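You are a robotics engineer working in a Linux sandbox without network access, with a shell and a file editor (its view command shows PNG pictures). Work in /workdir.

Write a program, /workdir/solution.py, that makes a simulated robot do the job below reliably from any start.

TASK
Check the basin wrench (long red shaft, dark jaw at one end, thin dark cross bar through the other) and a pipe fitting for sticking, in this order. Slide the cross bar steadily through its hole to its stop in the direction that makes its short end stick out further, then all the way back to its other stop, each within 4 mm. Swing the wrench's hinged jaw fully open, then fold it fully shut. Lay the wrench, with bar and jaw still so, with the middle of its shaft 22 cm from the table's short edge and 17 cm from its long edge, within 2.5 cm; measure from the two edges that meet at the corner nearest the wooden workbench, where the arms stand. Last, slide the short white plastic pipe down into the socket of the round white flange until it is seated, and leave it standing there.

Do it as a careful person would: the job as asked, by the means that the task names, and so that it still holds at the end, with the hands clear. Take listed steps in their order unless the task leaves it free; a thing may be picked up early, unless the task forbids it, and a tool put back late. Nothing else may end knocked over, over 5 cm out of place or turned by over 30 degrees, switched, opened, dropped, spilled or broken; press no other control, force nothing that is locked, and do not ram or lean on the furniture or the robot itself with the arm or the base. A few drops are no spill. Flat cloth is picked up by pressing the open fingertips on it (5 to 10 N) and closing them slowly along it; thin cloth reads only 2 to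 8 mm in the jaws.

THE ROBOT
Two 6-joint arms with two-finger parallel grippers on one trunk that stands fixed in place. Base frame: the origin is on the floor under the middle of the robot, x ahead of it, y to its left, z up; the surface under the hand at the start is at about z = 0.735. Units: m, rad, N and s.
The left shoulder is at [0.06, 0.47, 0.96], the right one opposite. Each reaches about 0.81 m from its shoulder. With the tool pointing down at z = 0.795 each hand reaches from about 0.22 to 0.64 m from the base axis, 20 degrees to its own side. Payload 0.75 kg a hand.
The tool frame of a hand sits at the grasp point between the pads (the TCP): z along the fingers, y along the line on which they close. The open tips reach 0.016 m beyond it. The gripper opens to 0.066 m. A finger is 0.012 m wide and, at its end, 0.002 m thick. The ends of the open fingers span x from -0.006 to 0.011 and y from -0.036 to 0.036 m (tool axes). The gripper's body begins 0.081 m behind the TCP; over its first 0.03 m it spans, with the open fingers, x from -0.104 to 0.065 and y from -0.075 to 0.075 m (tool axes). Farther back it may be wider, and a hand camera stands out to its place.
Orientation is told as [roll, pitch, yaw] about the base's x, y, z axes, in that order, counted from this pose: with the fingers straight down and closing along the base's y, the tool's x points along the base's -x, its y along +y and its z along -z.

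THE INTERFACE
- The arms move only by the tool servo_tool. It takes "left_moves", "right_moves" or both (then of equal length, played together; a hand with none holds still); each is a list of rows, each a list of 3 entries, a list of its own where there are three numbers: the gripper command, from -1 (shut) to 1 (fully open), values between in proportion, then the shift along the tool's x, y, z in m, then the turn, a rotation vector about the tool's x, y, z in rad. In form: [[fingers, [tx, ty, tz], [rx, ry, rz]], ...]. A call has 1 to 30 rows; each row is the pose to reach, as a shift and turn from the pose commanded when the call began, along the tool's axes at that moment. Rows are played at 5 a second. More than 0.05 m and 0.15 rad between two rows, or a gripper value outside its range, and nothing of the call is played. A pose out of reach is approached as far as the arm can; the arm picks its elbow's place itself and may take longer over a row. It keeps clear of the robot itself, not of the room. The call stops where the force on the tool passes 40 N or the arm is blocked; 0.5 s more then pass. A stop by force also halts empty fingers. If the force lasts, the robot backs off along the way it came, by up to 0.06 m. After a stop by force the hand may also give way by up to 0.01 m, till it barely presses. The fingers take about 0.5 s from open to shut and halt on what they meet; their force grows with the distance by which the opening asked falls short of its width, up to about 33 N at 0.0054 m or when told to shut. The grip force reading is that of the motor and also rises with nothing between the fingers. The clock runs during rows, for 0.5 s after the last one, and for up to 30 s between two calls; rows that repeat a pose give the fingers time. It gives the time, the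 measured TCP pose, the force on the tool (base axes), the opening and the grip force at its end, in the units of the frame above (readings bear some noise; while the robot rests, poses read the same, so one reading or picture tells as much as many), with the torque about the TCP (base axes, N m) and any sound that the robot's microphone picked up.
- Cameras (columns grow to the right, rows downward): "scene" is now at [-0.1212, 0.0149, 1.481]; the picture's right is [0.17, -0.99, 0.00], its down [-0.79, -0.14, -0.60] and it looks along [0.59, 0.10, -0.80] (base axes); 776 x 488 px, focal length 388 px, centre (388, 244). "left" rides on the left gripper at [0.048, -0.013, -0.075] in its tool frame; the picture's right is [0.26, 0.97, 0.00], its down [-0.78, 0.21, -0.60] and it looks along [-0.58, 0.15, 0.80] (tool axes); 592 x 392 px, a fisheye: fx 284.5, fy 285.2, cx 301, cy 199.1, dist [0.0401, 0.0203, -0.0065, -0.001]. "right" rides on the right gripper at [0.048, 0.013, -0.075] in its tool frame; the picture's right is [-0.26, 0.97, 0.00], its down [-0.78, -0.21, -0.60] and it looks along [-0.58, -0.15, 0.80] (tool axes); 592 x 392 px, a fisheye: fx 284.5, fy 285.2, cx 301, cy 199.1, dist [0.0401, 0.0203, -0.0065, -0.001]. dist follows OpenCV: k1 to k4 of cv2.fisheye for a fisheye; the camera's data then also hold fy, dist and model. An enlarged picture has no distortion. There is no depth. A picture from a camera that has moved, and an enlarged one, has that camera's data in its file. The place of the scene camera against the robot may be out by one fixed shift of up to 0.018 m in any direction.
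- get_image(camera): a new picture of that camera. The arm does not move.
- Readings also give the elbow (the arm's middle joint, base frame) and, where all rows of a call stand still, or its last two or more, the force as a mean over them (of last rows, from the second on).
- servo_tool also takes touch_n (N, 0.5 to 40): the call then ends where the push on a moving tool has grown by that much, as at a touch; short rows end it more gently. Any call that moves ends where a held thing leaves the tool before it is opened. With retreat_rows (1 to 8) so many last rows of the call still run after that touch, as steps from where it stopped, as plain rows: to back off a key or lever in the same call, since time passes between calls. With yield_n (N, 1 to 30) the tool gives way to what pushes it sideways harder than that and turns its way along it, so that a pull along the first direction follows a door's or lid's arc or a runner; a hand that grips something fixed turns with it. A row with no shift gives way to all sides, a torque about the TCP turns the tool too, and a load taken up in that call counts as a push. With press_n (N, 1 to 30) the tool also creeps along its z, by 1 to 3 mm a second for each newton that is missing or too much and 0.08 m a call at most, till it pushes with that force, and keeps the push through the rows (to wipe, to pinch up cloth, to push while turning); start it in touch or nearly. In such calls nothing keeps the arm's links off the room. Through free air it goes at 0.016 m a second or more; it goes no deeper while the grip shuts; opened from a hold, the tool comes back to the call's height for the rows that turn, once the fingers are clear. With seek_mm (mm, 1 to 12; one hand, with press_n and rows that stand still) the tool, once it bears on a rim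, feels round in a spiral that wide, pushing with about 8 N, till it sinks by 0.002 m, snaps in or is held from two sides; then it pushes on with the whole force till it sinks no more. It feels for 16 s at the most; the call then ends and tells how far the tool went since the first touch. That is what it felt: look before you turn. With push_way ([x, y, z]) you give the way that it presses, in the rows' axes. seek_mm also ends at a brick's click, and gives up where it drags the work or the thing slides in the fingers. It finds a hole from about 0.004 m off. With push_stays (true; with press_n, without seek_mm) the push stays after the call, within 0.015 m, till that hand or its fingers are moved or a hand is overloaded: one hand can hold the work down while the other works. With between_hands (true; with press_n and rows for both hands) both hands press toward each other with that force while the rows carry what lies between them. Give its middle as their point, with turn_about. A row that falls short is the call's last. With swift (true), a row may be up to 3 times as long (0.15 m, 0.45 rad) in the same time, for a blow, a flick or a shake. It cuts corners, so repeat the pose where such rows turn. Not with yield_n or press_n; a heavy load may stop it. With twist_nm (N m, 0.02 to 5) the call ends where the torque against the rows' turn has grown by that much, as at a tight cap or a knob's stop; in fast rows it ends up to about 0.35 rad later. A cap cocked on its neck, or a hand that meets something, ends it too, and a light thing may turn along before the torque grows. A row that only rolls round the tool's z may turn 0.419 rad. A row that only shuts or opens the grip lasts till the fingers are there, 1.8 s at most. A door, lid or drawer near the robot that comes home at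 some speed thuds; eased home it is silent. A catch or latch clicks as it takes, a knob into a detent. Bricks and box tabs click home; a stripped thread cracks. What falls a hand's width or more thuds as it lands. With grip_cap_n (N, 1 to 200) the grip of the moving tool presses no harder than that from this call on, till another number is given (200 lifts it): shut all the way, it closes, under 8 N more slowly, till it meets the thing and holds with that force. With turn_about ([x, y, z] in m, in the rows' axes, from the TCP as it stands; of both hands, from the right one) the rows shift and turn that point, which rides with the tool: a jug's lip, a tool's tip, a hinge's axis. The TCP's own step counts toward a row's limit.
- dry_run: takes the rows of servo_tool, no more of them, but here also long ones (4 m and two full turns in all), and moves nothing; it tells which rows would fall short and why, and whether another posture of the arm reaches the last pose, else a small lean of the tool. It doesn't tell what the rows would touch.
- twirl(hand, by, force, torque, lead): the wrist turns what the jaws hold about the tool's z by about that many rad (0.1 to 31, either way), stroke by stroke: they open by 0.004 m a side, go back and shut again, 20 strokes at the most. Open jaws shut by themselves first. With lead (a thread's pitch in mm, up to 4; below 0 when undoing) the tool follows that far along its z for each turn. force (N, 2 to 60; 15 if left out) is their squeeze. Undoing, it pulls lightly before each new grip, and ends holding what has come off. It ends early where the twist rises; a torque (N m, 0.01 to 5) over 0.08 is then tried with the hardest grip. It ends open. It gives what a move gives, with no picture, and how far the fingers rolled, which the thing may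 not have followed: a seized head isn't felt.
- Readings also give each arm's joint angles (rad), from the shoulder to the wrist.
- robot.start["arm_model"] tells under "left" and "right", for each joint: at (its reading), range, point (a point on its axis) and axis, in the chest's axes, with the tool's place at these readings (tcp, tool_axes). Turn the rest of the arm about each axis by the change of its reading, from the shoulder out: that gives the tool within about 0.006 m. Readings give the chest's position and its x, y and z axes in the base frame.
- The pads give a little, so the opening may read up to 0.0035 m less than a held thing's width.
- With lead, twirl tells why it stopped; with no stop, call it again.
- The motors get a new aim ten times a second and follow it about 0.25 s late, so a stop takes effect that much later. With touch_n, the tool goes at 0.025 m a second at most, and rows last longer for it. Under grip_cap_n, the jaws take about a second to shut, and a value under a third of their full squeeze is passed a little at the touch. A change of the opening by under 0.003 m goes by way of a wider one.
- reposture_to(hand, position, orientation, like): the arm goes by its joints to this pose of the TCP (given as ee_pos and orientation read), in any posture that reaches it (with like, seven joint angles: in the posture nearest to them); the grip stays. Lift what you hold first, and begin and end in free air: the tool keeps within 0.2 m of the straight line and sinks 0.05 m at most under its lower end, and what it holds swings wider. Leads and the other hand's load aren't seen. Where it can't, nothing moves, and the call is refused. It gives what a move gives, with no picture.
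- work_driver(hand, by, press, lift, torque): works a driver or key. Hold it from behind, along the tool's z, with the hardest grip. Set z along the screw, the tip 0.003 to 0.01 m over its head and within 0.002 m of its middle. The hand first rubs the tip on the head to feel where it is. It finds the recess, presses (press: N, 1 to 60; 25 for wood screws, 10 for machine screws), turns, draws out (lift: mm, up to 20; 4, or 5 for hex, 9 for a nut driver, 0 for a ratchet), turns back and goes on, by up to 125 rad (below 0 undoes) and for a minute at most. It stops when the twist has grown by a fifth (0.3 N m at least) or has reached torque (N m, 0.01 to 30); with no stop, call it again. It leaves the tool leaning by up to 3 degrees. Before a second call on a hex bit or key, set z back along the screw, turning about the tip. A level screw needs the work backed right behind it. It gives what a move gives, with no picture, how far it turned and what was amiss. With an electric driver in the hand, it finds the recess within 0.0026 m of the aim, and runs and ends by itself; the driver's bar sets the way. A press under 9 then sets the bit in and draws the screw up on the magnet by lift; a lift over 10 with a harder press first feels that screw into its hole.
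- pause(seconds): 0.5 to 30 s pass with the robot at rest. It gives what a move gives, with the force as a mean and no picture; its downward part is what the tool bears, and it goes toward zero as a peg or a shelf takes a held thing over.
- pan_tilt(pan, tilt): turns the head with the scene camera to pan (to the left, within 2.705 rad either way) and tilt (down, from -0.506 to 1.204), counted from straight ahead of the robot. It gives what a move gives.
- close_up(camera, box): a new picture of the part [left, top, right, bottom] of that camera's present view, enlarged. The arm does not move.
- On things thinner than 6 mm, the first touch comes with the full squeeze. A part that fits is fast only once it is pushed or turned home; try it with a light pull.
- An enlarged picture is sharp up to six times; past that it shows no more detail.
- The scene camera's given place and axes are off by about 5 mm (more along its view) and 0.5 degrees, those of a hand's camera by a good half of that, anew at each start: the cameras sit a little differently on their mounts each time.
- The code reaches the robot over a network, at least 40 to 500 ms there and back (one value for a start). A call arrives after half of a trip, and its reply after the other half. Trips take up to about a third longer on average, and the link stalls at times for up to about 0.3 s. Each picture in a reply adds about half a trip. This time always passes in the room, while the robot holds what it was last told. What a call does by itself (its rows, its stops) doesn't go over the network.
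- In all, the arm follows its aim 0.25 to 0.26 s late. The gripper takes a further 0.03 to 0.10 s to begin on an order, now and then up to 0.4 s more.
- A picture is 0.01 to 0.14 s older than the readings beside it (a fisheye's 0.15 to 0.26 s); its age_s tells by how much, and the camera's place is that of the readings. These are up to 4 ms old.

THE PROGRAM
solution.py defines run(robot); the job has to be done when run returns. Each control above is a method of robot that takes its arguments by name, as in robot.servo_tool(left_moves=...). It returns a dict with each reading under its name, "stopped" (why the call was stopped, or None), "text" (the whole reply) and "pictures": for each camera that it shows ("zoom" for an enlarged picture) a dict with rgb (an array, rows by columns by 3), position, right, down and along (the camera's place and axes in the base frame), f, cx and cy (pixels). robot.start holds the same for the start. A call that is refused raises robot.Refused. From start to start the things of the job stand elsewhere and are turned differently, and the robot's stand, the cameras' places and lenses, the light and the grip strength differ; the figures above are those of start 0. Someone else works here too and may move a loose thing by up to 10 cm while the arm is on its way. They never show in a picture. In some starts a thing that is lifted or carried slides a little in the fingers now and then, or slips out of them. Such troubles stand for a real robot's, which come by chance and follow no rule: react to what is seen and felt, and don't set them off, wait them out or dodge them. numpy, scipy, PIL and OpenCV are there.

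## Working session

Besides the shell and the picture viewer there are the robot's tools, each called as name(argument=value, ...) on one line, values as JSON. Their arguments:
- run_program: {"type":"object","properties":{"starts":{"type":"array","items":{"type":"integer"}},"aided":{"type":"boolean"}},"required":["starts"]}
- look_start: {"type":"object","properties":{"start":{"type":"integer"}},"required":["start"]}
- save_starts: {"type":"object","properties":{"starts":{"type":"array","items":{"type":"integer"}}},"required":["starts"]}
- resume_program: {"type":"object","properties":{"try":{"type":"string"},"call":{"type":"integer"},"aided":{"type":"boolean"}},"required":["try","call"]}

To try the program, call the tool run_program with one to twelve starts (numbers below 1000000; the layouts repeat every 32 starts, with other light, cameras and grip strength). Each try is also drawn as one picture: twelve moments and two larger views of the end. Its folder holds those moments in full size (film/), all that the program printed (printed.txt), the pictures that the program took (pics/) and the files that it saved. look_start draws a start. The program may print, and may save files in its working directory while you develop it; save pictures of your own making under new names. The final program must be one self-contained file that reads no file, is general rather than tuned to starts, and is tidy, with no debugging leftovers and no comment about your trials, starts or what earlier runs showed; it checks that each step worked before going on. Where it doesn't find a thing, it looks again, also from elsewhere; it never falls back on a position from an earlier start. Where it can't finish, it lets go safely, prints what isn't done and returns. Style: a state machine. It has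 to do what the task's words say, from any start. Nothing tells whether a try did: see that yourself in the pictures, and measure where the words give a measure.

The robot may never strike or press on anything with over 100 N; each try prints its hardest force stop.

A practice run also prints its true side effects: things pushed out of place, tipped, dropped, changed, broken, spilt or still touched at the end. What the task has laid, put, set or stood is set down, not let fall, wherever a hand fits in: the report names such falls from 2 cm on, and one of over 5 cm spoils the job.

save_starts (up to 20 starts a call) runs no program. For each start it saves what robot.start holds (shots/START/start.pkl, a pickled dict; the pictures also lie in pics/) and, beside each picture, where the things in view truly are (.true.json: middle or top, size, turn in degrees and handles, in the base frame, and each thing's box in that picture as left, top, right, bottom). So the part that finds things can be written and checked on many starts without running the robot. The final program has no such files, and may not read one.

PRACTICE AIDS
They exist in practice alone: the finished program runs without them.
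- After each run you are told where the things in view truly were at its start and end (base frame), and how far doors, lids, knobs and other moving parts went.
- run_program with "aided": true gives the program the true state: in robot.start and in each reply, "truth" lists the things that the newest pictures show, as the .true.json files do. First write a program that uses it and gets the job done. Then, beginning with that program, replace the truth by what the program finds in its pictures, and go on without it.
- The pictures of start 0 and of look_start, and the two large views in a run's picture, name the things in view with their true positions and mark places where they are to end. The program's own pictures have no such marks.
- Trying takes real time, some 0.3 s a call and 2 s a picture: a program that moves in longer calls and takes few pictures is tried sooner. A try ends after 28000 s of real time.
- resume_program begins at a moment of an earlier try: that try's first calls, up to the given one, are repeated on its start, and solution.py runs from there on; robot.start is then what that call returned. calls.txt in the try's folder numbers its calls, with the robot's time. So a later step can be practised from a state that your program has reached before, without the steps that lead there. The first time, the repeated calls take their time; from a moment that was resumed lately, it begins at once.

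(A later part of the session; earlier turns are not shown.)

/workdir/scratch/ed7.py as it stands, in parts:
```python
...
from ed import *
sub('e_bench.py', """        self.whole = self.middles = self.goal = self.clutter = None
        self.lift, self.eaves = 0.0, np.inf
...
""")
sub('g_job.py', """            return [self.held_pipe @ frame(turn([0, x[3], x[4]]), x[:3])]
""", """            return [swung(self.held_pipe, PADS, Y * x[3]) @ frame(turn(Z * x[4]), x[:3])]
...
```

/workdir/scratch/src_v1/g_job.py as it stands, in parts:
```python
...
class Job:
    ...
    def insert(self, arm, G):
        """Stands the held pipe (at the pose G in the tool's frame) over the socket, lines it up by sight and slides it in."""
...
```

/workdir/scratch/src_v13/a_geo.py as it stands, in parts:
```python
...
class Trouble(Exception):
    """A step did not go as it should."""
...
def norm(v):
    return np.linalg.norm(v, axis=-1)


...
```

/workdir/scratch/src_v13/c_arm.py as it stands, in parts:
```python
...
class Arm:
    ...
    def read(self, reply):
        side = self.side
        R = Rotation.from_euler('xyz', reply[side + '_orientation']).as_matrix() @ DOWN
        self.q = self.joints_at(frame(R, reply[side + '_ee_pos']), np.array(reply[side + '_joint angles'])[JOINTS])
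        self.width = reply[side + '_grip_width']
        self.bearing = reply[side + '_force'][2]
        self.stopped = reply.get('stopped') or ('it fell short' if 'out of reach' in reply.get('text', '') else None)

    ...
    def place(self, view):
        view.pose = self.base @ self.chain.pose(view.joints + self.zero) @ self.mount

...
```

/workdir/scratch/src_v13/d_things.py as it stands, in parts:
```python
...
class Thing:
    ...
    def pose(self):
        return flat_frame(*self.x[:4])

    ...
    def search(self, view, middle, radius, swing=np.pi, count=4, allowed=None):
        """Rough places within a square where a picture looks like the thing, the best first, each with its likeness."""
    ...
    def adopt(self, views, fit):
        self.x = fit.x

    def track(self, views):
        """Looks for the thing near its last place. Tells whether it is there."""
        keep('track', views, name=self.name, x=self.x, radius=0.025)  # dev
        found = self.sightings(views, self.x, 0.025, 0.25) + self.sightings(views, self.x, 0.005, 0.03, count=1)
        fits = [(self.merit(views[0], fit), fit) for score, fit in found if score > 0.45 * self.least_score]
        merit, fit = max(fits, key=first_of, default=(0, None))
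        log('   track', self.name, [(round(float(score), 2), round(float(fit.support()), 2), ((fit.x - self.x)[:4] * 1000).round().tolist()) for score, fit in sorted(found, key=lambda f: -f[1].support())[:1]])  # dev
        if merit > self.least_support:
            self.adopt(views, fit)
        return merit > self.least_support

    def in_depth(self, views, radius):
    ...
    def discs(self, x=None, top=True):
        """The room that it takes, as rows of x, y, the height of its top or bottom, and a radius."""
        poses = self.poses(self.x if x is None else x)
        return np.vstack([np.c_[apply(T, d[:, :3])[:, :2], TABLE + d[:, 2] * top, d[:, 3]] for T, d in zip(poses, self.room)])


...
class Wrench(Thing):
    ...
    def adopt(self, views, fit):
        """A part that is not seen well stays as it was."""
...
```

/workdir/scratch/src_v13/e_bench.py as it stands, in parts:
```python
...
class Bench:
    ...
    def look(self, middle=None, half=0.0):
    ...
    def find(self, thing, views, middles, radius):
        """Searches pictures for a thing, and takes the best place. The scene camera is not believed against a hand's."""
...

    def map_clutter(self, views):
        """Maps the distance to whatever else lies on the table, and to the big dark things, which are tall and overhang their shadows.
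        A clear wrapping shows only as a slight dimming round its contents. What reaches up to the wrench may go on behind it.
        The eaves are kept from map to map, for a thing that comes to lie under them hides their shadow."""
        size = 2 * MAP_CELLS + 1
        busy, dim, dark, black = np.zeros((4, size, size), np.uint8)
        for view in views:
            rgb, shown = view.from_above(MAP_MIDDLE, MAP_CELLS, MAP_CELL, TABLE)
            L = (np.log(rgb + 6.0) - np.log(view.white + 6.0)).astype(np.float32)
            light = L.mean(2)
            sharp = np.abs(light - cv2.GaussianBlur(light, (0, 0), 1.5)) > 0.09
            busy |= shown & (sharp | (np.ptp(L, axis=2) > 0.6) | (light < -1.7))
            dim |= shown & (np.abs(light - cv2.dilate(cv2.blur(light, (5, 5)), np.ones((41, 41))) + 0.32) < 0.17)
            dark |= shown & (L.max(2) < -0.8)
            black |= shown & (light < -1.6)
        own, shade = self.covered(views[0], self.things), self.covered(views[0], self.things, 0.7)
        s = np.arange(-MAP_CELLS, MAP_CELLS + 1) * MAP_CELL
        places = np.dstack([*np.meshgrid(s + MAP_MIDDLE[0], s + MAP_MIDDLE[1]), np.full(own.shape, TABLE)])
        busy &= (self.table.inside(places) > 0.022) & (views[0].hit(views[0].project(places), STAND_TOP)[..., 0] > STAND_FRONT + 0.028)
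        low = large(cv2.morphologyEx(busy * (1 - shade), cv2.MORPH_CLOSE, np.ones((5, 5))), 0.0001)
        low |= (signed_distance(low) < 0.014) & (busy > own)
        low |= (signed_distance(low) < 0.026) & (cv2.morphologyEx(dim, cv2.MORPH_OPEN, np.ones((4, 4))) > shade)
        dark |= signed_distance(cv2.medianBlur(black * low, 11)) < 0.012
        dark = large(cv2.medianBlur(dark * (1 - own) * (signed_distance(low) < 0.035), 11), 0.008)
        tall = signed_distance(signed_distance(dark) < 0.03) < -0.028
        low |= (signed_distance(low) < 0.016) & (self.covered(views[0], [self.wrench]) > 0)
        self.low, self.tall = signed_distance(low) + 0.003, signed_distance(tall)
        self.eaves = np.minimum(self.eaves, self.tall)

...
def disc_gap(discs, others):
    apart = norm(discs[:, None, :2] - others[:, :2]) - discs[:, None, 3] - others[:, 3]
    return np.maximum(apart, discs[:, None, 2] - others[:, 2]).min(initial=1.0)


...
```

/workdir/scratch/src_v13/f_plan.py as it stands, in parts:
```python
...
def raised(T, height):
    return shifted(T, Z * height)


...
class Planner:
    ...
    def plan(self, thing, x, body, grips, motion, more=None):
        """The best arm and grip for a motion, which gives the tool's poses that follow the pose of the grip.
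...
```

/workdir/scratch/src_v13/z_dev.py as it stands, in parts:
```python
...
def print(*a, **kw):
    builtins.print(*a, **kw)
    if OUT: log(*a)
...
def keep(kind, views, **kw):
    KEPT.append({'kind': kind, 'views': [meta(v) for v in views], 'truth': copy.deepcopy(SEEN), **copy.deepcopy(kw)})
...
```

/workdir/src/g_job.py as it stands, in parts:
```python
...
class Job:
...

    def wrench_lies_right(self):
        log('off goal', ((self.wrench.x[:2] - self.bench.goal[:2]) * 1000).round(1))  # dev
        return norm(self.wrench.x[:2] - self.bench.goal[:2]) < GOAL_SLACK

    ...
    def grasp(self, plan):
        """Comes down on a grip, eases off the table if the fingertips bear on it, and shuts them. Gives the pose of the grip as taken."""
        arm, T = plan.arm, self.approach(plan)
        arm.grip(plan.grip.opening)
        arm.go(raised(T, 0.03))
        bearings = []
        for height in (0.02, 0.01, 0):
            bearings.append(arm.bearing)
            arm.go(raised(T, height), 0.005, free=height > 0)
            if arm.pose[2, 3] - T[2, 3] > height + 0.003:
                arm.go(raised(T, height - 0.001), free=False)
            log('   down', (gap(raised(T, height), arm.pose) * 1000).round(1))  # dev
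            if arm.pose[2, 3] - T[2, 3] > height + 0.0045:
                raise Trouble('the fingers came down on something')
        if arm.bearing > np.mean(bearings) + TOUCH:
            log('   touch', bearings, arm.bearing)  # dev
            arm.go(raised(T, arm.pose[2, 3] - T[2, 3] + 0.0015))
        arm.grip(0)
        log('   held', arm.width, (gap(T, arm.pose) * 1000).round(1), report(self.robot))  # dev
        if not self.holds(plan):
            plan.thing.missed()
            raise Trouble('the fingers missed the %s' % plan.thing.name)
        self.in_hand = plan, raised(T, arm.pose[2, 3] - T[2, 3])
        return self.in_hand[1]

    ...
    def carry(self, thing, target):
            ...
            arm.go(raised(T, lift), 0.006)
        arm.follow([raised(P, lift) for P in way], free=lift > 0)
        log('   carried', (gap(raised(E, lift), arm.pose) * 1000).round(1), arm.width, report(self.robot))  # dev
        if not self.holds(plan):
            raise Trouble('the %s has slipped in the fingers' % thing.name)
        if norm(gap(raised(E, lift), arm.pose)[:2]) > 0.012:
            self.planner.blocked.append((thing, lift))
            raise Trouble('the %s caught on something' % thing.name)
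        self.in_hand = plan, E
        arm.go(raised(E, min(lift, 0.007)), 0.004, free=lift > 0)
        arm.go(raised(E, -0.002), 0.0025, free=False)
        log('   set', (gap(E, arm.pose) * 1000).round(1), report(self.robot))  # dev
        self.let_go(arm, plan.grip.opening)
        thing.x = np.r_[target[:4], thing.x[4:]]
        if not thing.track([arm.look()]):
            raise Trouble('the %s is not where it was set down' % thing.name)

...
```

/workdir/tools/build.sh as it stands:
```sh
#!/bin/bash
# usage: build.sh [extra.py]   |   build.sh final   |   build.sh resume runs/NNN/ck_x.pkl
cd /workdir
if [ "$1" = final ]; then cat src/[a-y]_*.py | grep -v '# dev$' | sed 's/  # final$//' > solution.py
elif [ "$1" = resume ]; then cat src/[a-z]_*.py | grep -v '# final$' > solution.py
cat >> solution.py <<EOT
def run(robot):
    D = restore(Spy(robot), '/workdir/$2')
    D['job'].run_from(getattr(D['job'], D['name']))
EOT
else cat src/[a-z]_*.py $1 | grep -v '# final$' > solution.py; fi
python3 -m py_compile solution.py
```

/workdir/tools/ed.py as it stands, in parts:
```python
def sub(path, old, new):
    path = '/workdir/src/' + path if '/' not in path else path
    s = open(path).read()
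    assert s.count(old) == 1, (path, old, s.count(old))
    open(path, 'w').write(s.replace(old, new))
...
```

```bash
cd /workdir && cat > scratch/q1.py <<'E'
import re, glob, numpy as np, collections
n=0; cnt=collections.Counter()
for f in sorted(glob.glob('runs/0[3-7]*_start*/out.txt')):
    L=open(f).read().split('\n')
    if not L[0].startswith('== set_up W'): continue
    n+=1
    last={}; state=None; plan=None; prev=''; vis=[]
    for l in L:
        if l.startswith('plan'): plan=' '.join(l.split()[1:4])
        tag=l.split()[1] if l.startswith('==') else (l.split() or [''])[0]
        got=False
        for k,name in (('W','basin wrench'),('P','white pipe'),('F','flange')):
            m=re.search(r'\b'+k+r' (-?\d+),(-?\d+),(-?\d+) y-?\d+ t-?\d+(\??)',l)
            if m and not m.group(4):
                got=True
                p=np.array([int(m.group(i)) for i in (1,2)])
                if k in last and np.linalg.norm(p-last[k][0])>20:
                    own = plan and name in plan and (tag in ('carried','set','find_socket','off','enter_socket','weave','push_home','in','check_all') or last[k][1] in ('recover','held','lifted'))
                    if not own:
                        print(f.split('/')[1], k, int(np.linalg.norm(p-last[k][0])), 'in', state, '|', plan, '|', last[k][1], '->', tag); cnt[k,state]+=1
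                last[k]=(p,tag)
        if l.startswith('=='): state=tag
print(n, cnt)
E
python3 scratch/q1.py | cut -c1-200
```

```text
035_start17 W 64 in slide_bar_out | basin wrench 1 | slide_bar_out -> held
044_start26 W 78 in swing_jaw | basin wrench 2 | swing_jaw -> recover
045_start69 W 78 in swing_jaw | basin wrench 2 | set -> recover
045_start74 F 88 in check_wrench | basin wrench 0 | check_wrench -> survey
045_start78 W 57 in lay_wrench | basin wrench 0 | set -> held
045_start89 P 80 in slide_bar_back | basin wrench 1 | slide_bar_back -> held
046_start101 W 92 in slide_bar_back | basin wrench 1 | slide_bar_back -> recover
046_start124 P 84 in slide_bar_back | basin wrench 1 | slide_bar_back -> held
046_start156 W 74 in swing_jaw | basin wrench 2 | swing_jaw -> recover
048_start100 W 78 in slide_bar_back | basin wrench 1 | slide_bar_back -> recover
048_start156 W 79 in swing_jaw | basin wrench 2 | swing_jaw -> recover
048_start80 F 63 in slide_bar_out | basin wrench 1 | slide_bar_out -> held
054_start213 P 25 in slide_bar_out | basin wrench 1 | stroke -> slide_bar_back
054_start216 F 68 in slide_bar_out | basin wrench 1 | slide_bar_out -> held
054_start219 W 63 in slide_bar_out | basin wrench 1 | slide_bar_out -> held
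054_start220 W 82 in swing_jaw | basin wrench 2 | swing_jaw -> recover
054_start221 W 56 in swing_jaw | basin wrench 2 | swing_jaw -> recover
055_start223 W 85 in slide_bar_out | basin wrench 1 | slide_bar_out -> recover
055_start227 F 87 in slide_bar_out | basin wrench 1 | slide_bar_out -> held
055_start252 W 67 in slide_bar_out | basin wrench 1 | slide_bar_out -> recover
058_start257 W 78 in lay_wrench | flange 0 0.23 | lay_wrench -> held
058_start273 W 68 in swing_jaw | basin wrench 2 | swing_jaw -> recover
058_start276 W 65 in slide_bar_out | basin wrench 0 | slide_bar_out -> recover
063_start357 P 69 in seat_pipe | white pipe 0 | seat_pipe -> recover
065_start214 W 76 in lay_wrench | basin wrench 0 | set -> recover
065_start310 W 53 in swing_jaw | basin wrench 2 | swing_jaw -> held
065_start310 F 96 in lay_wrench | basin wrench 0 | lifted -> carried
067_start416 W 53 in swing_jaw | basin wrench 0 | swing_jaw -> recover
067_start420 P 72 in slide_bar_back | basin wrench 1 | slide_bar_back -> held
068_start430 F 71 in slide_bar_back | basin wrench 1 | slide_bar_back -> held
068_start432 W 58 in swing_jaw | basin wrench 0 | swing_jaw -> recover
068_start433 W 74 in slide_bar_out | basin wrench 1 | slide_bar_out -> recover
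068_start435 W 69 in seat_pipe | white pipe 0 | seat_pipe -> held
068_start436 P 91 in slide_bar_back | basin wrench 1 | slide_bar_back -> held
068_start438 F 96 in slide_bar_out | basin wrench 1 | slide_bar_out -> held
072_start441 W 56 in slide_bar_out | basin wrench 1 | slide_bar_out -> recover
072_start445 P 55 in slide_bar_out | basin wrench 1 | slide_bar_out -> held
072_start446 W 66 in swing_jaw | basin wrench 2 | swing_jaw -> held
072_start447 W 69 in slide_bar_out | basin wrench 1 | slide_bar_out -> recover
072_start448 W 63 in swing_jaw | basin wrench 2 | swing_jaw -> held
072_start449 W 68 in swing_jaw | basin wrench 2 | set -> recover
072_start450 W 62 in slide_bar_out | basin wrench 0 | slide_bar_out -> held
139 Counter({('W', 'swing_jaw'): 13, ('W', 'slide_bar_out'): 9, ('P', 'slide_bar_back'): 4, ('F', 'slide_bar_out'): 4, ('W', 'lay_wrench'): 3, ('W', 'slide_bar_back'): 2, ('P', 'slide_bar_out'): 2, ('
```

resume_program(try="073_start461", call=119, aided=true)

```text
start 461: the program ran to its end; ended at 259 s after 1 calls; force stops 0; side effects: floor flange was pushed out of place; picture: runs/075_start461/film.png
truly, at the start (base frame, m): wrench cross bar middle [0.231, 0.023, 0.744], slid to 0.008 (shut 0.0, open 0.03); wrench jaw middle [0.45, 0.19, 0.746], turned to 0.2 degrees (shut 0.0, open 60.0); basin wrench middle [0.342, 0.094, 0.745], turned 46.0 degrees; white pipe stub middle [0.438, -0.064, 0.746], turned -138.0 degrees; socket flange middle [0.438, 0.071, 0.751], turned 30.0 degrees; bagged supply tube middle [0.344, 0.286, 0.745], turned 43.0 degrees; brad box middle [0.569, 0.353, 0.746], turned 108.0 degrees; large roller wheel middle [0.501, 0.14, 0.747], turned to 0.7 degrees (shut 0.0, open 360.0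); solder spool middle [0.645, 0.325, 0.756], turned 5.0 degrees; torpedo level middle [0.647, 0.234, 0.747], turned 136.0 degrees; spline roller middle [0.59, 0.135, 0.747], turned -3.0 degrees; rubber eraser block middle [0.517, -0.142, 0.747], turned 35.0 degrees; large screwdriver middle [0.604, 0.193, 0.748], turned 153.0 degrees; square key middle [0.544, -0.14, 0.742], turned -56.0 degrees; bagged drain plug middle [0.73, 0.245, 0.775], turned -45.0 degrees; rubber stopper middle [0.539, -0.167, 0.746], turned 45.0 degrees
truly, at the end (base frame, m): wrench cross bar middle [0.347, -0.057, 0.751], slid to 0.0004 (shut 0.0, open 0.03); wrench jaw middle [0.384, 0.216, 0.746], turned to 0.0 degrees (shut 0.0, open 60.0); basin wrench middle [0.379, 0.072, 0.75], turned 93.0 degrees; white pipe stub middle [0.438, -0.064, 0.746], turned -138.0 degrees; socket flange middle [0.407, 0.011, 0.751], turned 37.0 degrees; large roller wheel middle [0.501, 0.14, 0.747], turned to 0.7 degrees (shut 0.0, open 360.0); bagged supply tube middle [0.344, 0.286, 0.745], turned 43.0 degrees; midget wrench pouch middle [0.587, 0.056, 0.738], turned 44.0 degrees; spline roller middle [0.59, 0.135, 0.747], turned -3.0 degrees; rubber eraser block middle [0.517, -0.142, 0.747], turned 35.0 degrees; carpenter pencil middle [0.569, -0.104, 0.741], turned 27.0 degrees; amber screwdriver middle [0.603, -0.039, 0.751], turned -134.0 degrees; large screwdriver middle [0.604, 0.193, 0.748], turned 153.0 degrees; half-inch wrench middle [0.654, -0.006, 0.741], turned 45.0 degrees; large socket middle [0.601, -0.108, 0.748], turned 45.0 degrees; steel coupler middle [0.569, -0.141, 0.744], turned 45.0 degrees
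truly, parts that move: wrench cross bar slides from 0 (shut) to 30 (open) mm: 8 at the start, 0.4 to 8 on the way, 0.4 at the end; wrench jaw turns from 0 (shut) to 60 (open) degrees: 0.2 at the start, 0 to 0.2 on the way, 0 at the end; large roller wheel turns from 0 (shut) to 360 (open) degrees: 0.7 at the start, 0.7 to 0.7 on the way, 0.7 at the end
{'name': 'basin wrench'}
{'name': 'white pipe stub'}
{'name': 'socket flange'}
```

```bash
cd /workdir && sed -n 260,350p src/d_things.py; sed -n '/^class View/,$p' src/a_geo.py
```

```text
    def likeness(self, chart, poses):
        """Its shading runs along it, and stops at its ends."""
        grain, *ends = (chart.tally(apply(poses[0], points), PALE, yaw_of(poses[0]) + np.pi / 2)
                        for points in (self.core, self.beyond, -self.beyond))
        return super().likeness(chart, poses) * chart.tally(apply(poses[0], self.halo)) * grain * (1 - 0.8 * ends[0]) * (1 - 0.8 * ends[1])

    def fit(self, views, guess):
        """The best fit from places across it, for its shadow may pass for a part of it, and then along it, for its ends are faint."""
        def best(guess, shifts, reaches):
            starts = [np.r_[apply(flat_frame(*guess), shift), guess[3]] for shift in shifts]
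            return max((Thing.fit(self, views, x, reaches) for x in starts), key=lambda fit: self.merit(views[0], fit))

        across = best(guess, np.outer([0, -0.011, 0.011], Y), self.reaches)
        return best(across.x, np.outer([0, -1, 1, -2, 2, -3, 3, -4, 4], X * 0.003), self.reaches[2:])

    def merit(self, view, fit):
        """Its shading runs smoothly round it, unless a hand's shadow lies on it; another thing within the outline makes a step."""
        if view.joints is not None:
            return fit.support()
        T, s = flat_frame(*fit.x), np.linspace(-0.8, 0.8, 17)
        across = unit(np.cross(T[:3, 0], view.eye - T[:3, 3])) * PIPE_RADIUS
        points = apply(T, np.outer(np.linspace(-0.045, 0.045, 13), X))[:, None] + np.outer(s, across)
        uv, whole = view.project(points).astype(np.float32), view.shows(points).all(1)
        if whole.sum() < 3:
            return 0.0
        light = cv2.remap(view.features[..., BRIGHT], uv[..., 0], uv[..., 1], cv2.INTER_LINEAR)[whole]
        roughness = np.median(np.polyfit(s, light.T, 3, full=True)[1]) / len(s)
        return fit.support() / (1 + (roughness / 1.8) ** 2)


PLATE_RADIUS, PLATE_TOP = 0.045, 0.006
BOSS_RADIUS, BOSS_TOP, BORE_RADIUS = 0.0164, 0.032, 0.0116


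class Flange(Thing):
    """Origin under its middle."""

    name = 'flange'
    size = 0.05
    period = 0.0
    rest = (0, 0, TABLE, 0)
    spread = (0.01, 0.01, 0, 0)
    bodies = [[(ring(Z * PLATE_TOP, Z, PLATE_RADIUS, 48), PALE, 0.003, Z)],
              [(rod(Z * PLATE_TOP, Z * BOSS_TOP, BOSS_RADIUS), PALE, 0.002),
               (ring(Z * BOSS_TOP, Z, BOSS_RADIUS), PALE, 0.002, Z),
               (ring(Z * BOSS_TOP, Z, BORE_RADIUS), PALE, 0.001, Z)]]
    core = ring(Z * PLATE_TOP, Z, 0.036, 16)
    room = [spots((0, 0), 0, PLATE_TOP, PLATE_RADIUS), spots((0, 0), 0, BOSS_TOP, BOSS_RADIUS)]
    least_score, least_support = 0.3, 0.55


STANDING = Flange.bodies + [[(rod(Z * BOSS_TOP, Z * (PLATE_TOP + PIPE_LENGTH), PIPE_RADIUS), PALE, 0.004)]
                            + [(ring(Z * (PLATE_TOP + PIPE_LENGTH), Z, radius), kind, 0.001, Z) for radius, kind in PIPE_RIMS]]
STANDING_SPREAD = (0.01, 0.01, 0.005, 0.015, 0.015)


def standing_poses(x):
    """The flange at x[:2], and the pipe in it, x[2] above its seat and leaning by x[3:]."""
    T = flat_frame(x[0], x[1], TABLE, 0)
    return [T, T, T @ frame(turn([x[3], x[4], 0]), Z * x[2])]


TABLE_HALF = np.array([0.61, 0.30])
TABLE_CORNERS = np.array([[1, 1], [-1, 1], [-1, -1], [1, -1]])


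class Table(Thing):
    """Origin in the middle of its top, x along its long edges."""

    name = 'table'
    size = 0.7
    cell = 0.014
    period = np.pi
    reaches = (0.04, 0.02, 0.01, 0.005)
    rest = (0, 0, TABLE, 0)
    spread = (0.03, 0.03, 0, 0.05)
    bodies = [[(np.vstack([ring([*(c * (TABLE_HALF - 0.055)), z], Z, r) for c in TABLE_CORNERS
                           for z, r in ((0, 0.045), (-0.003, 0.052), (-0.01, 0.055))]), BRIGHT, 0.008)]]
    core = np.array([(x, y, 0) for x in np.linspace(-0.56, 0.56, 9) for y in np.linspace(-0.26, 0.26, 5)])

    def paint(self, rgb, white):
        """Anything but the brownish floor may be the table or lie on it."""
        L = np.log(rgb + 6.0) - np.log(white + 6.0)
        return 1 - np.clip((L[..., 0] - L[..., 2] - 0.15) / 0.1, 0, 1) * (L.mean(-1) > -1.2)

    def inside(self, points):
        """How far points lie within its edges."""
        local = (np.asarray(points)[..., :2] - self.x[:2]) @ self.pose[:2, :2]
        return (TABLE_HALF - np.abs(local)).min(-1)


class View:
    """An enlarged (undistorted) picture with its camera."""

    def __init__(self, data):
        self.rgb = data['rgb']
        self.white = whiteness(self.rgb)
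        self.f = float(data['f'])
        self.centre = np.array([data['cx'], data['cy']], float)
        axes = np.array([data['right'], data['down'], data['along']], float).T
        self.told = frame(nearest_rotation(axes), data['position'])
        self.pose = self.told
        self.joints = None
        self.blind = None
        self.features = None

    @property
    def eye(self):
        return self.pose[:3, 3]

    def local(self, points):
        return (np.asarray(points, float) - self.eye) @ self.pose[:3, :3]

    def project(self, points):
        q = self.local(points)
        return q[..., :2] / np.maximum(q[..., 2:], 0.01) * self.f + self.centre

    def local_ray(self, uv):
        m = (np.asarray(uv, float) - self.centre) / self.f
        return unit(np.concatenate([m, np.ones(m.shape[:-1] + (1,))], -1))

    def hit(self, uv, z):
        d = self.local_ray(uv) @ self.pose[:3, :3].T
        return self.eye + d * ((z - self.eye[2]) / d[..., 2])[..., None]

    def shows(self, points):
        uv, size = self.project(points), np.array(self.rgb.shape[1::-1])
        ok = (self.local(points)[..., 2] > 0.03) & ((uv > 3) & (uv < size - 4)).all(-1)
        if self.blind is not None:
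            i = np.clip(np.round(uv), 0, size - 1).astype(int)
            ok &= ~self.blind[i[..., 1], i[..., 0]]
        return ok

    def glare(self, uv):
        """Whether the picture is burnt out at these pixels."""
        c, r = np.round(uv).astype(int).T
        return np.mean([self.rgb[r + i, c + j].min(-1) for i in (-2, 0, 2) for j in (-2, 0, 2)], 0) > 250

    def pixels(self):
        return np.dstack(np.meshgrid(*map(np.arange, self.rgb.shape[1::-1])))

    def from_above(self, middle, n, cell, z):
        """The picture laid on the plane z, n cells each way from the middle (rows run along y), and which cells it shows."""
        s = np.arange(-n, n + 1) * cell
        x, y = np.meshgrid(middle[0] + s, middle[1] + s)
        points = np.dstack([x, y, np.full(x.shape, z)])
        uv = np.clip(self.project(points), -9999, 9999).astype(np.float32)
        smooth = cv2.GaussianBlur(self.rgb, (0, 0), max(0.3, 0.3 * cell * self.f / norm(points[n, n] - self.eye)))
        return cv2.remap(smooth, uv[..., 0], uv[..., 1], cv2.INTER_LINEAR, borderMode=cv2.BORDER_REPLICATE), self.shows(points)
```

```bash
cd /workdir && cat src/c_arm.py
```

```text
# ---------------------------------------------------------------- the arms

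JOINTS = [0, 1, 3, 4, 5, 6]
OPEN = 0.066
TIP = 0.016
PADS = np.array([0.004, 0, TIP / 2])
FINGERTIPS = np.array([[0.004, -OPEN / 2, TIP], [0.004, OPEN / 2, TIP]])
WEDGE = np.array([(0.0086, 0, TIP), (-0.0012, 0, TIP), (0.0086, 0.0014, TIP), (0.0133, 0.002, -0.008),
                  (0.0133, 0.0124, -0.008), (-0.0093, 0.002, -0.008), (-0.0093, 0.0124, -0.008)])
KNUCKLE = np.array([(x, y, -0.04) for x in (-0.019, 0.019) for y in (0.004, 0.03)])
FINGERS = [[((WEDGE + Y * OPEN / 2) * [1, side, 1], DARK, 0.0005) for side in (-1, 1)]]
HAND_BODY = np.array([(x, y, z) for x in (-0.104, -0.02, 0.065) for y in (-0.075, 0, 0.075) for z in (-0.081, -0.125)]
                     + [(x, y, -0.23) for x in (-0.05, 0.05) for y in (-0.05, 0.05)])
HAND_OUTLINE = np.vstack([HAND_BODY] + [np.linspace((0.012, 0.038, TIP), (0.03, 0.075, -0.081), 12) * [x, y, 1]
                                        for x in (-1, 1) for y in (-1, 1)])
STAND_FRONT, STAND_TOP = 0.17, 0.835
TALL_CLUTTER = 0.07
SHOULDER_STRENGTH, COMPLIANCE = 17.2, 0.003
TRUST = np.array([0.6, 0.6, 0.6, 0.3, 0.3, 0.3])


class Chain:
    """The kinematics of one arm."""

    def __init__(self, model, chest):
        self.at = np.array(model['at'])[JOINTS]
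        self.range = np.array(model['range'])[JOINTS]
        self.points = apply(chest, np.array(model['point'])[JOINTS])
        self.axes = unit(np.array(model['axis'])[JOINTS]) @ chest[:3, :3].T
        self.tool = chest @ frame(nearest_rotation(np.array(model['tool_axes']).T), model['tcp'])
        T, J, points = self.forward(np.zeros(6))
        self.home = T, points, J[3:].T

    def forward(self, q):
        """The tool's pose, the Jacobian and the joints' places."""
        T = np.eye(4)
        points, axes = np.empty((2, 6, 3))
        for j, (a, p, d) in enumerate(zip(self.axes, self.points, q - self.at)):
            points[j], axes[j] = T[:3, :3] @ p + T[:3, 3], T[:3, :3] @ a
            R = turn(a * d)
            T = T @ frame(R, p - R @ p)
        T = T @ self.tool
        return T, np.vstack([np.cross(axes, T[:3, 3] - points).T, axes.T]), points

    def pose(self, q):
        return self.forward(q)[0]

    def posture(self, T):
        """The joint angles that reach T with the elbow up and the wrist bent forward, or None."""
        home, points, axes = self.home
        shoulder, out = points[1], np.cross(axes[1], Z)
        upper, fore = points[2] - shoulder, points[4] - points[2]
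        wrist = apply(T @ inv(home), points[4]) - shoulder
        a, b, c = norm(upper), norm(fore), norm(wrist)
        if not abs(a - b) < c < a + b:
            return None
        lean = np.arctan2(norm(wrist[:2]), wrist[2])
        q1 = np.arctan2(np.cross(out, wrist) @ axes[0], out @ wrist)
        q2 = lean - np.arccos((a * a + c * c - b * b) / (2 * a * c)) - np.arctan2(upper @ out, upper[2])
        q3 = lean + np.arccos((b * b + c * c - a * a) / (2 * b * c)) - np.arctan2(fore @ out, fore[2]) - q2
        basis = np.array([axes[3], axes[4], np.cross(axes[3], axes[4])])
        M = basis @ (turn(axes[0] * q1) @ turn(axes[1] * (q2 + q3))).T @ T[:3, :3] @ home[:3, :3].T @ basis.T
        q4, q5 = np.arctan2(M[1, 0], -M[2, 0]), np.arctan2(np.hypot(M[1, 0], M[2, 0]), M[0, 0])
        q6 = np.arctan2(M[0, 1], M[0, 2]) * np.sign(axes[3] @ axes[5])
        return np.array([q1, q2, q3, q4, q5, q6])

    def margin(self, q):
        return np.minimum(q - self.range[:, 0], self.range[:, 1] - q).min()


class Arm:
    """One arm. Poses are true ones: the joints' zero errors are taken out, and their friction is aimed past."""

    def __init__(self, robot, side):
        self.robot, self.side = robot, side
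        start = robot.start
        chest = frame(nearest_rotation(np.array(start['chest axes']).T), start['chest position'])
        self.chain = Chain(start['arm_model'][side], chest)
        self.shoulder = self.chain.points[1]
        self.base, self.zero = np.eye(4), np.zeros(6)
        self.fingers, self.weight, self.strength = 1.0, 0.0, SHOULDER_STRENGTH
        self.read(start)
        self.mount = self.told_mount = inv(self.chain.pose(self.q)) @ View(start['pictures'][side]).told
        self.blind = None
        self.aim = self.q + self.lags(self.q).mean(0)

    def read(self, reply):
        side = self.side
        R = Rotation.from_euler('xyz', reply[side + '_orientation']).as_matrix() @ DOWN
        self.q = self.joints_at(frame(R, reply[side + '_ee_pos']), np.array(reply[side + '_joint angles'])[JOINTS])
        self.width = reply[side + '_grip_width']
        self.bearing = reply[side + '_force'][2]
        self.stopped = reply.get('stopped') or ('it fell short' if 'out of reach' in reply.get('text', '') else None)

    def joints_at(self, T, near):
        A, J, _ = self.chain.forward(near)
        weight = np.array([5.0, 5, 5, 1, 1, 1])
        J = J * weight[:, None]
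        return near + np.linalg.solve(J.T @ J + 0.003 * np.eye(6), J.T @ (gap(A, T) * weight))

    @property
    def pose(self):
        return self.base @ self.chain.pose(self.q + self.zero)

    def azimuth(self, point):
        return np.arctan2(point[1] - self.shoulder[1], point[0] - self.shoulder[0])

    def lags(self, q):
        """How far the aim must lie from each joint to move it down, and to move it up its range."""
        T, J, points = self.chain.forward(q)
        reach = 0.5 * (norm((points[4] - points[1])[:2]) + norm((T[:3, 3] - points[1])[:2]))
        return np.array([[-0.003, -0.010 - 0.06 * reach, -0.0115, -0.0015, -0.003, -0.0015],
                         [0.003, 0.002, 0.001, 0.0015, 0.003, 0.0015]]) + np.outer([0.008, COMPLIANCE], J[2] * self.weight)

    def give(self, force):
        """How far the tool must be sent beyond what it touches to press down with this force."""
        return force * COMPLIANCE * (self.chain.forward(self.q)[1][2] ** 2).sum()

    def play(self, aims, fingers=None):
        """Sends joint aims as rows."""
        fingers = self.fingers if fingers is None else float(fingers)
        for k in range(0, len(aims), 30):
            back = inv(self.chain.pose(self.aim))
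            steps = [back @ self.chain.pose(a) for a in aims[k:k + 30]]
            rows = [[fingers, D[:3, 3].tolist(), rotvec(D[:3, :3]).tolist()] for D in steps]
            self.read(self.robot.servo_tool(**{self.side + '_moves': rows}))
            self.fingers, self.aim = fingers, aims[k + len(rows) - 1]
            if self.stopped:
                self.aim = self.q.copy()
                raise Trouble('the %s arm was stopped: %s' % (self.side, self.stopped))

    def run_joints(self, path, free=True):
        """Runs through true joint angles. In free air, where the arm ends tells where its aim lies."""
        aim, aims = self.aim, []
        held, way = self.q.copy(), np.zeros(6)
        for q in np.array(path) - self.zero:
            low, high = self.lags(q)
            moves = np.abs(q - held) > 0.001
            way = np.where(moves, np.sign(q - held), way)
            held = np.where(moves, q, held)
            target = np.where(moves, q + np.where(way > 0, high, low), aim)
            g = gap(self.chain.pose(aim), self.chain.pose(target))
            n = int(max(1, np.ceil(norm(g[:3]) / 0.045), np.ceil(norm(g[3:]) / 0.135)))
            aims += list(np.linspace(aim, target, n + 1)[1:])
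            aim = target
        before = self.q, self.aim  # dev
        self.play(aims + [aim])
        keep('move', [], side=self.side, q0=before[0], aim0=before[1], aims=np.array(aims), path=np.array(path) - self.zero, q=self.q, way=way, free=free, width=self.width)  # dev
        if free:
            low, high = self.lags(self.q)
            self.aim = self.aim + (way != 0) * TRUST * (self.q + np.where(way > 0, high, low) - self.aim)

    def relax(self):
        """Stops pushing on or holding up whatever the hand is at."""
        self.weight = 0.0
        self.play(list(np.linspace(self.aim, self.q + self.lags(self.q).mean(0), 3)[1:]))

    def room(self, T):
        """How far the hand keeps from the robot's stand and the arm's own foot."""
        points = apply(T, HAND_OUTLINE)
        stand = np.maximum(points[:, 0] - STAND_FRONT, points[:, 2] - STAND_TOP)
        return min(stand.min(), norm((points - self.shoulder)[:, :2]).min() - 0.14)

    def strain(self, q):
        """Grows as a posture nears a joint's end, a straight elbow or wrist, or the stand; infinite where it is no good."""
        slack = np.array([(self.chain.margin(q - self.zero) - 0.03) / 0.25, (q[2] - 0.8) / 0.55,
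                          (q[4] - 0.2) / 0.35, (self.room(self.chain.pose(q)) - 0.005) / 0.02])
        return np.inf if slack.min() < 0 else (np.maximum(0, 1 - slack) ** 2).sum()

    def joint_path(self, poses, start=None):
        """True joint angles for poses in a row, or None if the arm cannot run through them. A joint may fall a little short at its end."""
        path, back, last = [], inv(self.base), start
        for T in poses:
            q = self.chain.posture(back @ T)
            if q is None:
                return None
            near = self.zero if last is None else last
            q = near + wrap(q - near)
            if self.chain.margin(q - self.zero) < -0.06 or (last is not None and np.abs(q - last).max() > 2.0):
                return None
            last = np.clip(q - self.zero, *(self.chain.range + [0.01, -0.01]).T) + self.zero
            path.append(last)
        return path

    def cost(self, poses):
        """How awkward it is to run through these poses; infinite if it cannot be done."""
        path = self.joint_path(poses)
        return np.inf if path is None else max(map(self.strain, path))

    def moment(self, q, weight):
        """The torque that the arm and its load put on the shoulder."""
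        T, _, points = self.chain.forward(q)
        return norm((np.array([points[2], points[4], T[:3, 3]]) - points[1])[:, :2]) @ [12, 18, 4.5 + weight]

    def can_carry(self, poses, weight):
        """Whether the shoulder is strong enough to rise wherever these poses ask it to."""
        path = self.joint_path(poses)
        return path is not None and all(b[1] >= a[1] or self.moment(a, weight) < self.strength for a, b in zip(path, path[1:]))

    def travel(self, T, height, load=np.zeros((0, 3)), headroom=lambda points: 0):
        """Goes to T by turning the joints evenly. On the way the shoulder lifts the fingers and their load (points in the
        tool's frame) to a height above the table, or to the headroom where that is more, and the hand's body over the tall things."""
        def clearance(q):
            pose = self.base @ self.chain.pose(q)
            tips, body, whole = (apply(pose, np.vstack(parts)) - Z * TABLE for parts in ([FINGERTIPS, load], [HAND_BODY], [HAND_OUTLINE, load]))
            return np.array([tips[:, 2].min(), body[:, 2].min(), (whole[:, 2] - headroom(whole)).min(), self.room(self.chain.pose(q))])

        goal = self.joint_path([T])
        if goal is None:
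            raise Trouble('a pose is out of the %s arm\'s reach' % self.side)
        start, end = self.q + self.zero, goal[0]
        distance = max(norm(gap(self.pose, T)[:3]) / 0.033, norm(end - start) / 0.13)
        n = int(distance * (1.5 if len(load) else 1)) + 3
        ease = (1 - np.cos(np.linspace(0, np.pi, n + 1)[1:])) / 4 + np.linspace(0, 0.5, n + 1)[1:]
        path = start + np.outer(ease, end - start)
        first, last = clearance(start), clearance(end)
        for i, q in enumerate(path[:-1], 1):
            least = np.min([[height, max(height, TALL_CLUTTER + 0.005), 0, 0.035], first + 0.025 * i, last + 0.025 * (n - i)], 0)
            while (clearance(q) < least).any() and q[1] > -0.8:
                q[1] -= 0.005
        self.run_joints(path)

    def follow(self, poses, free=True):
        path = self.joint_path(poses, self.q + self.zero)
        if path is None:
            raise Trouble('a pose is out of the %s arm\'s reach' % self.side)
        self.run_joints(path, free)

    def go(self, T, step=0.015, free=True):
        self.follow(between(self.pose, T, step, step * 4 + 0.02), free)

    def grip(self, opening):
        """Sets the fingers; 0 shuts them hard."""
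        self.play([self.aim] * 4, np.clip(2 * opening / OPEN - 1, -1, 1))

    def look(self, box=(60, 0, 540, 330)):
        view = View(self.robot.close_up(camera=self.side, box=list(box))['pictures']['zoom'])
        view.joints = self.joints_at(view.told @ inv(self.told_mount), self.q)
        self.place(view)
        view.blind = self.blind if self.fingers > 0.9 else self.finger_mask(view)
        return view

    def place(self, view):
        view.pose = self.base @ self.chain.pose(view.joints + self.zero) @ self.mount

    def finger_mask(self, view):
        mask = np.zeros(view.rgb.shape[:2], np.uint8)
        for side in (-1, 1):
            corners = apply(view.pose @ inv(self.mount), (np.vstack([WEDGE, KNUCKLE]) + Y * self.width / 2) * [1, side, 1])
            cv2.fillConvexPoly(mask, cv2.convexHull(view.project(corners).astype(np.int32)), 1)
        dark = view.rgb.mean(2) < 0.35 * view.white.mean()
        return cv2.dilate(cv2.dilate(mask, np.ones((13, 13))) * dark, np.ones((7, 7))) > 0

    def viewpoint(self, target, distance, yaw=0.0, pitch=0.0, roll=0.0):
        """A good pose to look at a target from, near the one asked for, or None. The yaw counts from straight out."""
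        options = []
        for lean, short in itertools.product((0, -0.15, 0.15, -0.3, -0.45), (0, 0.05, 0.1)):
            out = turn(Z * self.azimuth(target))
            R = out @ turn(Y * lean) @ turn(Z * yaw) @ turn(Y * pitch) @ turn(X * roll) @ DOWN
            sight = self.mount[:3, 3] + self.mount[:3, :3] @ unit([0, -0.35, 1]) * distance
            T = frame(R, target - out @ X * short - R @ sight)
            if apply(T, np.vstack([FINGERTIPS, HAND_BODY]))[:, 2].min() > TABLE + 0.085:
                options.append((self.cost([T]) + 0.5 * abs(lean) + 3 * short, T))
        cost, T = min(options, key=first_of, default=(np.inf, None))
        return T if np.isfinite(cost) else None

    def calibrate(self, views):
        """Finds the joints' zero errors and the camera's seat from points that the views share. Tells whether it could."""
        grey = np.array([cv2.cvtColor(v.rgb, cv2.COLOR_RGB2GRAY) for v in views])
        dark = cv2.morphologyEx((grey.max(0) < 75).astype(np.uint8), cv2.MORPH_OPEN, np.ones((3, 3)))
        patches = cv2.connectedComponents(cv2.dilate(dark, np.ones((13, 13))))[1]
        self.blind = np.isin(patches, patches[-1]) & (patches > 0)
        sift, equalise = cv2.SIFT_create(1500, contrastThreshold=0.008), cv2.createCLAHE(3, (6, 6))
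        found = [sift.detectAndCompute(equalise.apply(g), (~self.blind).astype(np.uint8)) for g in grey]
        pairs = []
        for i, j in itertools.combinations(range(len(views)), 2):
            a, b = shared_points(found[i], found[j], views[i])
            pairs += [(i, j, *u, *v) for u, v in zip(views[i].local_ray(a), views[j].local_ray(b))]
        if len(pairs) < 200:
            return False
        pairs = np.array(pairs)
        first, second = pairs[:, :2].T.astype(int)
        tips = self.seen_fingertips(views)
        spread = np.array([0.001, 0.003, 0.01, 0.1, 0.1, 0.2, 0.004, 0.004, 0.004, 0.005, 0.005, 0.005])

        def misses(x):
            mount = nudged(self.told_mount, x[6:])
            T = np.array([self.chain.pose(v.joints + x[:6]) @ mount for v in views])
            a = np.einsum('nij,nj->ni', T[first, :3, :3], pairs[:, 2:5])
            b = np.einsum('nij,nj->ni', T[second, :3, :3], pairs[:, 5:8])
            stride = T[second, :3, 3] - T[first, :3, 3]
            na, nb = np.cross(stride, a), np.cross(stride, b)
            pixels = (na * b).sum(1) / np.hypot(norm(na), norm(nb)) * views[0].f
            pixels = np.sign(pixels) * softness * np.sqrt(np.log1p((pixels / softness) ** 2))
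            seat = [] if tips is None else (apply(mount, tips) - FINGERTIPS).ravel() / 0.0003
            return np.r_[pixels, seat, 2 * x / spread]

        x = np.zeros(12)
        for softness in (20, 4, 1):
            fit = least_squares(misses, x, x_scale=spread)
            x = fit.x
        log('calibrated', self.side, len(views), len(pairs), tips is not None, np.degrees(x[:6]).round(2), (x[6:9] * 1000).round(1), np.degrees(x[9:]).round(2), np.median(np.abs(fit.fun)).round(2))  # dev
        if tips is None or np.median(np.abs(fit.fun)) > 0.5:
            return False
        self.base, self.zero, self.mount = np.eye(4), x[:6], nudged(self.told_mount, x[6:])
        for view in views:
            view.blind = self.blind
            self.place(view)
        return True

    def seen_fingertips(self, views):
        """The open fingertips in the camera's frame, from each pixel's brightest moment; None if they are unclear."""
        view = copy.copy(views[0])
        view.rgb = np.max([v.rgb for v in views], 0)
        view.pose, view.features = self.told_mount, None
        view.blind = np.min([norm(view.pixels() - uv) for uv in view.project(FINGERTIPS)], 0) > view.f / 6

        def poses(x):
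            return [frame(turn(Z * x[3]), x[:3])]

        fit = Fit([view], FINGERS, poses, np.zeros(4), [0.005, 0.005, 0.005, 0.007], (0.012, 0.006, 0.003, 0.001))
        return view.local(apply(poses(fit.x)[0], FINGERTIPS)) if fit.support() > 0.7 else None


def shared_points(first, second, view):
    """The pixels of two pictures that show the same points."""
    none = np.zeros((2, 0, 2))
    if min(len(first[0]), len(second[0])) < 15:
        return none
    good = [a for a, b in cv2.BFMatcher().knnMatch(first[1], second[1], k=2) if a.distance < 0.75 * b.distance]
    if len(good) < 15:
        return none
    a = np.array([first[0][m.queryIdx].pt for m in good])
    b = np.array([second[0][m.trainIdx].pt for m in good])
    K = np.array([[view.f, 0, view.centre[0]], [0, view.f, view.centre[1]], [0, 0, 1]])
    ok = cv2.findEssentialMat(a, b, K, cv2.RANSAC, 0.999, 0.8)[1]
    if ok is None or ok.sum() < 12:
        return none
    keep = np.flatnonzero(ok)[::max(1, int(ok.sum()) // 80)]
    return a[keep], b[keep]
```

```bash
cd /workdir && for r in 045_start74 048_start80 054_start216 055_start227 065_start310 068_start430 068_start438; do echo $r $(grep -o 'F [-0-9,]* y[-0-9]*' runs/$r/out.txt | uniq | awk '{print $2,$3}' | sed 's/,7[0-9][0-9] / /' | tr '\n' ';'); done;  for r in 045_start89 046_start124 067_start420 072_start445 063_start357; do echo $r $(grep -o 'P [-0-9,]* y[-0-9]*' runs/$r/out.txt | uniq | awk '{print $2,$3}' | head -5| tr '\n' ';'); done
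```

```text
045_start74 451,-3 y16;453,-2 y16;450,-4 y16;437,-27 y16;436,-26 y16;483,-101 y16;482,-101 y17;482,-100 y17;483,-99 y17;483,-98 y17;
048_start80 453,-8 y-24;439,-70 y-21;437,-67 y-21;440,-67 y-21;437,-67 y-22;440,-65 y-22;441,-65 y-22;
054_start216 460,31 y-84;422,-26 y-84;424,-29 y-84;425,-30 y-82;424,-30 y-82;425,-32 y-82;427,-32 y-84;427,-31 y-84;
055_start227 436,45 y44;412,-39 y46;413,-39 y47;415,-40 y48;415,-39 y47;416,-37 y48;
065_start310 395,-8 y43;393,-8 y42;395,-8 y42;369,-14 y43;370,-13 y42;370,-14 y42;466,-20 y66;473,-21 y67;472,-21 y67;471,-18 y71;470,-12 y72;469,-13 y71;469,-12 y71;
068_start430 449,15 y45;413,-47 y45;411,-48 y46;410,-50 y46;413,-49 y46;414,-49 y46;
068_start438 395,-8 y43;490,6 y38;490,7 y39;488,6 y40;489,9 y40;490,9 y40;
045_start89 403,-55,746 y77;437,-128,746 y77;438,-128,746 y77;529,37,841 y64;528,36,842 y36;
046_start124 297,299,746 y-49;339,226,746 y-49;
067_start420 368,-37,746 y60;427,-79,745 y46;426,-78,745 y46;467,82,839 y13;465,83,841 y22;
072_start445 355,-75,746 y178;403,-102,746 y178;403,-101,745 y178;404,-101,764 y178;435,-98,763 y178;
063_start357 252,-333,746 y-4;237,-401,746 y-1;237,-402,746 y-1;387,-269,840 y-97;386,-280,815 y70;
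```

```bash
cd /workdir && python3 - <<'E'
import sys; sys.path.insert(0,'tools')
from ed import *
sub('d_things.py', '''    def track(self, views):
        """Looks for the thing near its last place. Tells whether it is there."""
''', '''    def spot(self, views):
        """Its fit to the views near its last place, or None."""
''')
sub('d_things.py', '''        if merit > self.least_support:
            self.adopt(views, fit)
        return merit > self.least_support
''', '''        return fit if merit > self.least_support else None

    def track(self, views):
        """Corrects its place by the views. Tells whether they show it."""
        fit = self.spot(views)
        if fit is not None:
            self.adopt(views, fit)
        return fit is not None
''')
sub('e_bench.py', '''    def map_clutter(self, views):''', '''    def has_moved(self, thing, hand_view):
        """Tells, and keeps in mind, whether a thing is seen in a new place, past the arm that is at work."""
        views = hand_view, self.look(thing.x, thing.size + 0.1)
        keep('watch', views, name=thing.name, x=thing.x)  # dev
        trial = copy.copy(thing)
        if any(thing.spot([view]) for view in views) or not self.find(trial, views, [thing.x] * 2, 0.11):
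            return False
        thing.x = trial.x
        return True

    def map_clutter(self, views):''')
sub('g_job.py', '''    def wrench_lies_right(self):''', '''    def others(self, thing):
        """The other things that lie on the table."""
        standing = self.pipe if self.seat_pipe in self.done else None
        return [other for other in self.bench.things if other not in (thing, standing)]

    def moved_others(self, plan):
        view = plan.arm.look()
        return [other for other in self.others(plan.thing) if self.bench.has_moved(other, view)]

    def wrench_lies_right(self):''')
sub('g_job.py', '''        self.in_hand = plan, raised(T, arm.pose[2, 3] - T[2, 3])
''', '''        for other in self.moved_others(plan):
            raise Trouble('the %s has been moved' % other.name)
        self.in_hand = plan, raised(T, arm.pose[2, 3] - T[2, 3])
''')
sub('g_job.py', '''        self.in_hand = plan, E
''', '''        if lift and any(disc_gap(thing.discs(target, top=False), other.discs()) < -0.002 for other in self.moved_others(plan)):
            arm.go(raised(E, BOSS_LIFT), 0.006)
            raise Trouble('something has come to lie in the place for the %s' % thing.name)
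        self.in_hand = plan, E
''')
E
tools/build.sh
```

```text
(no output)
```

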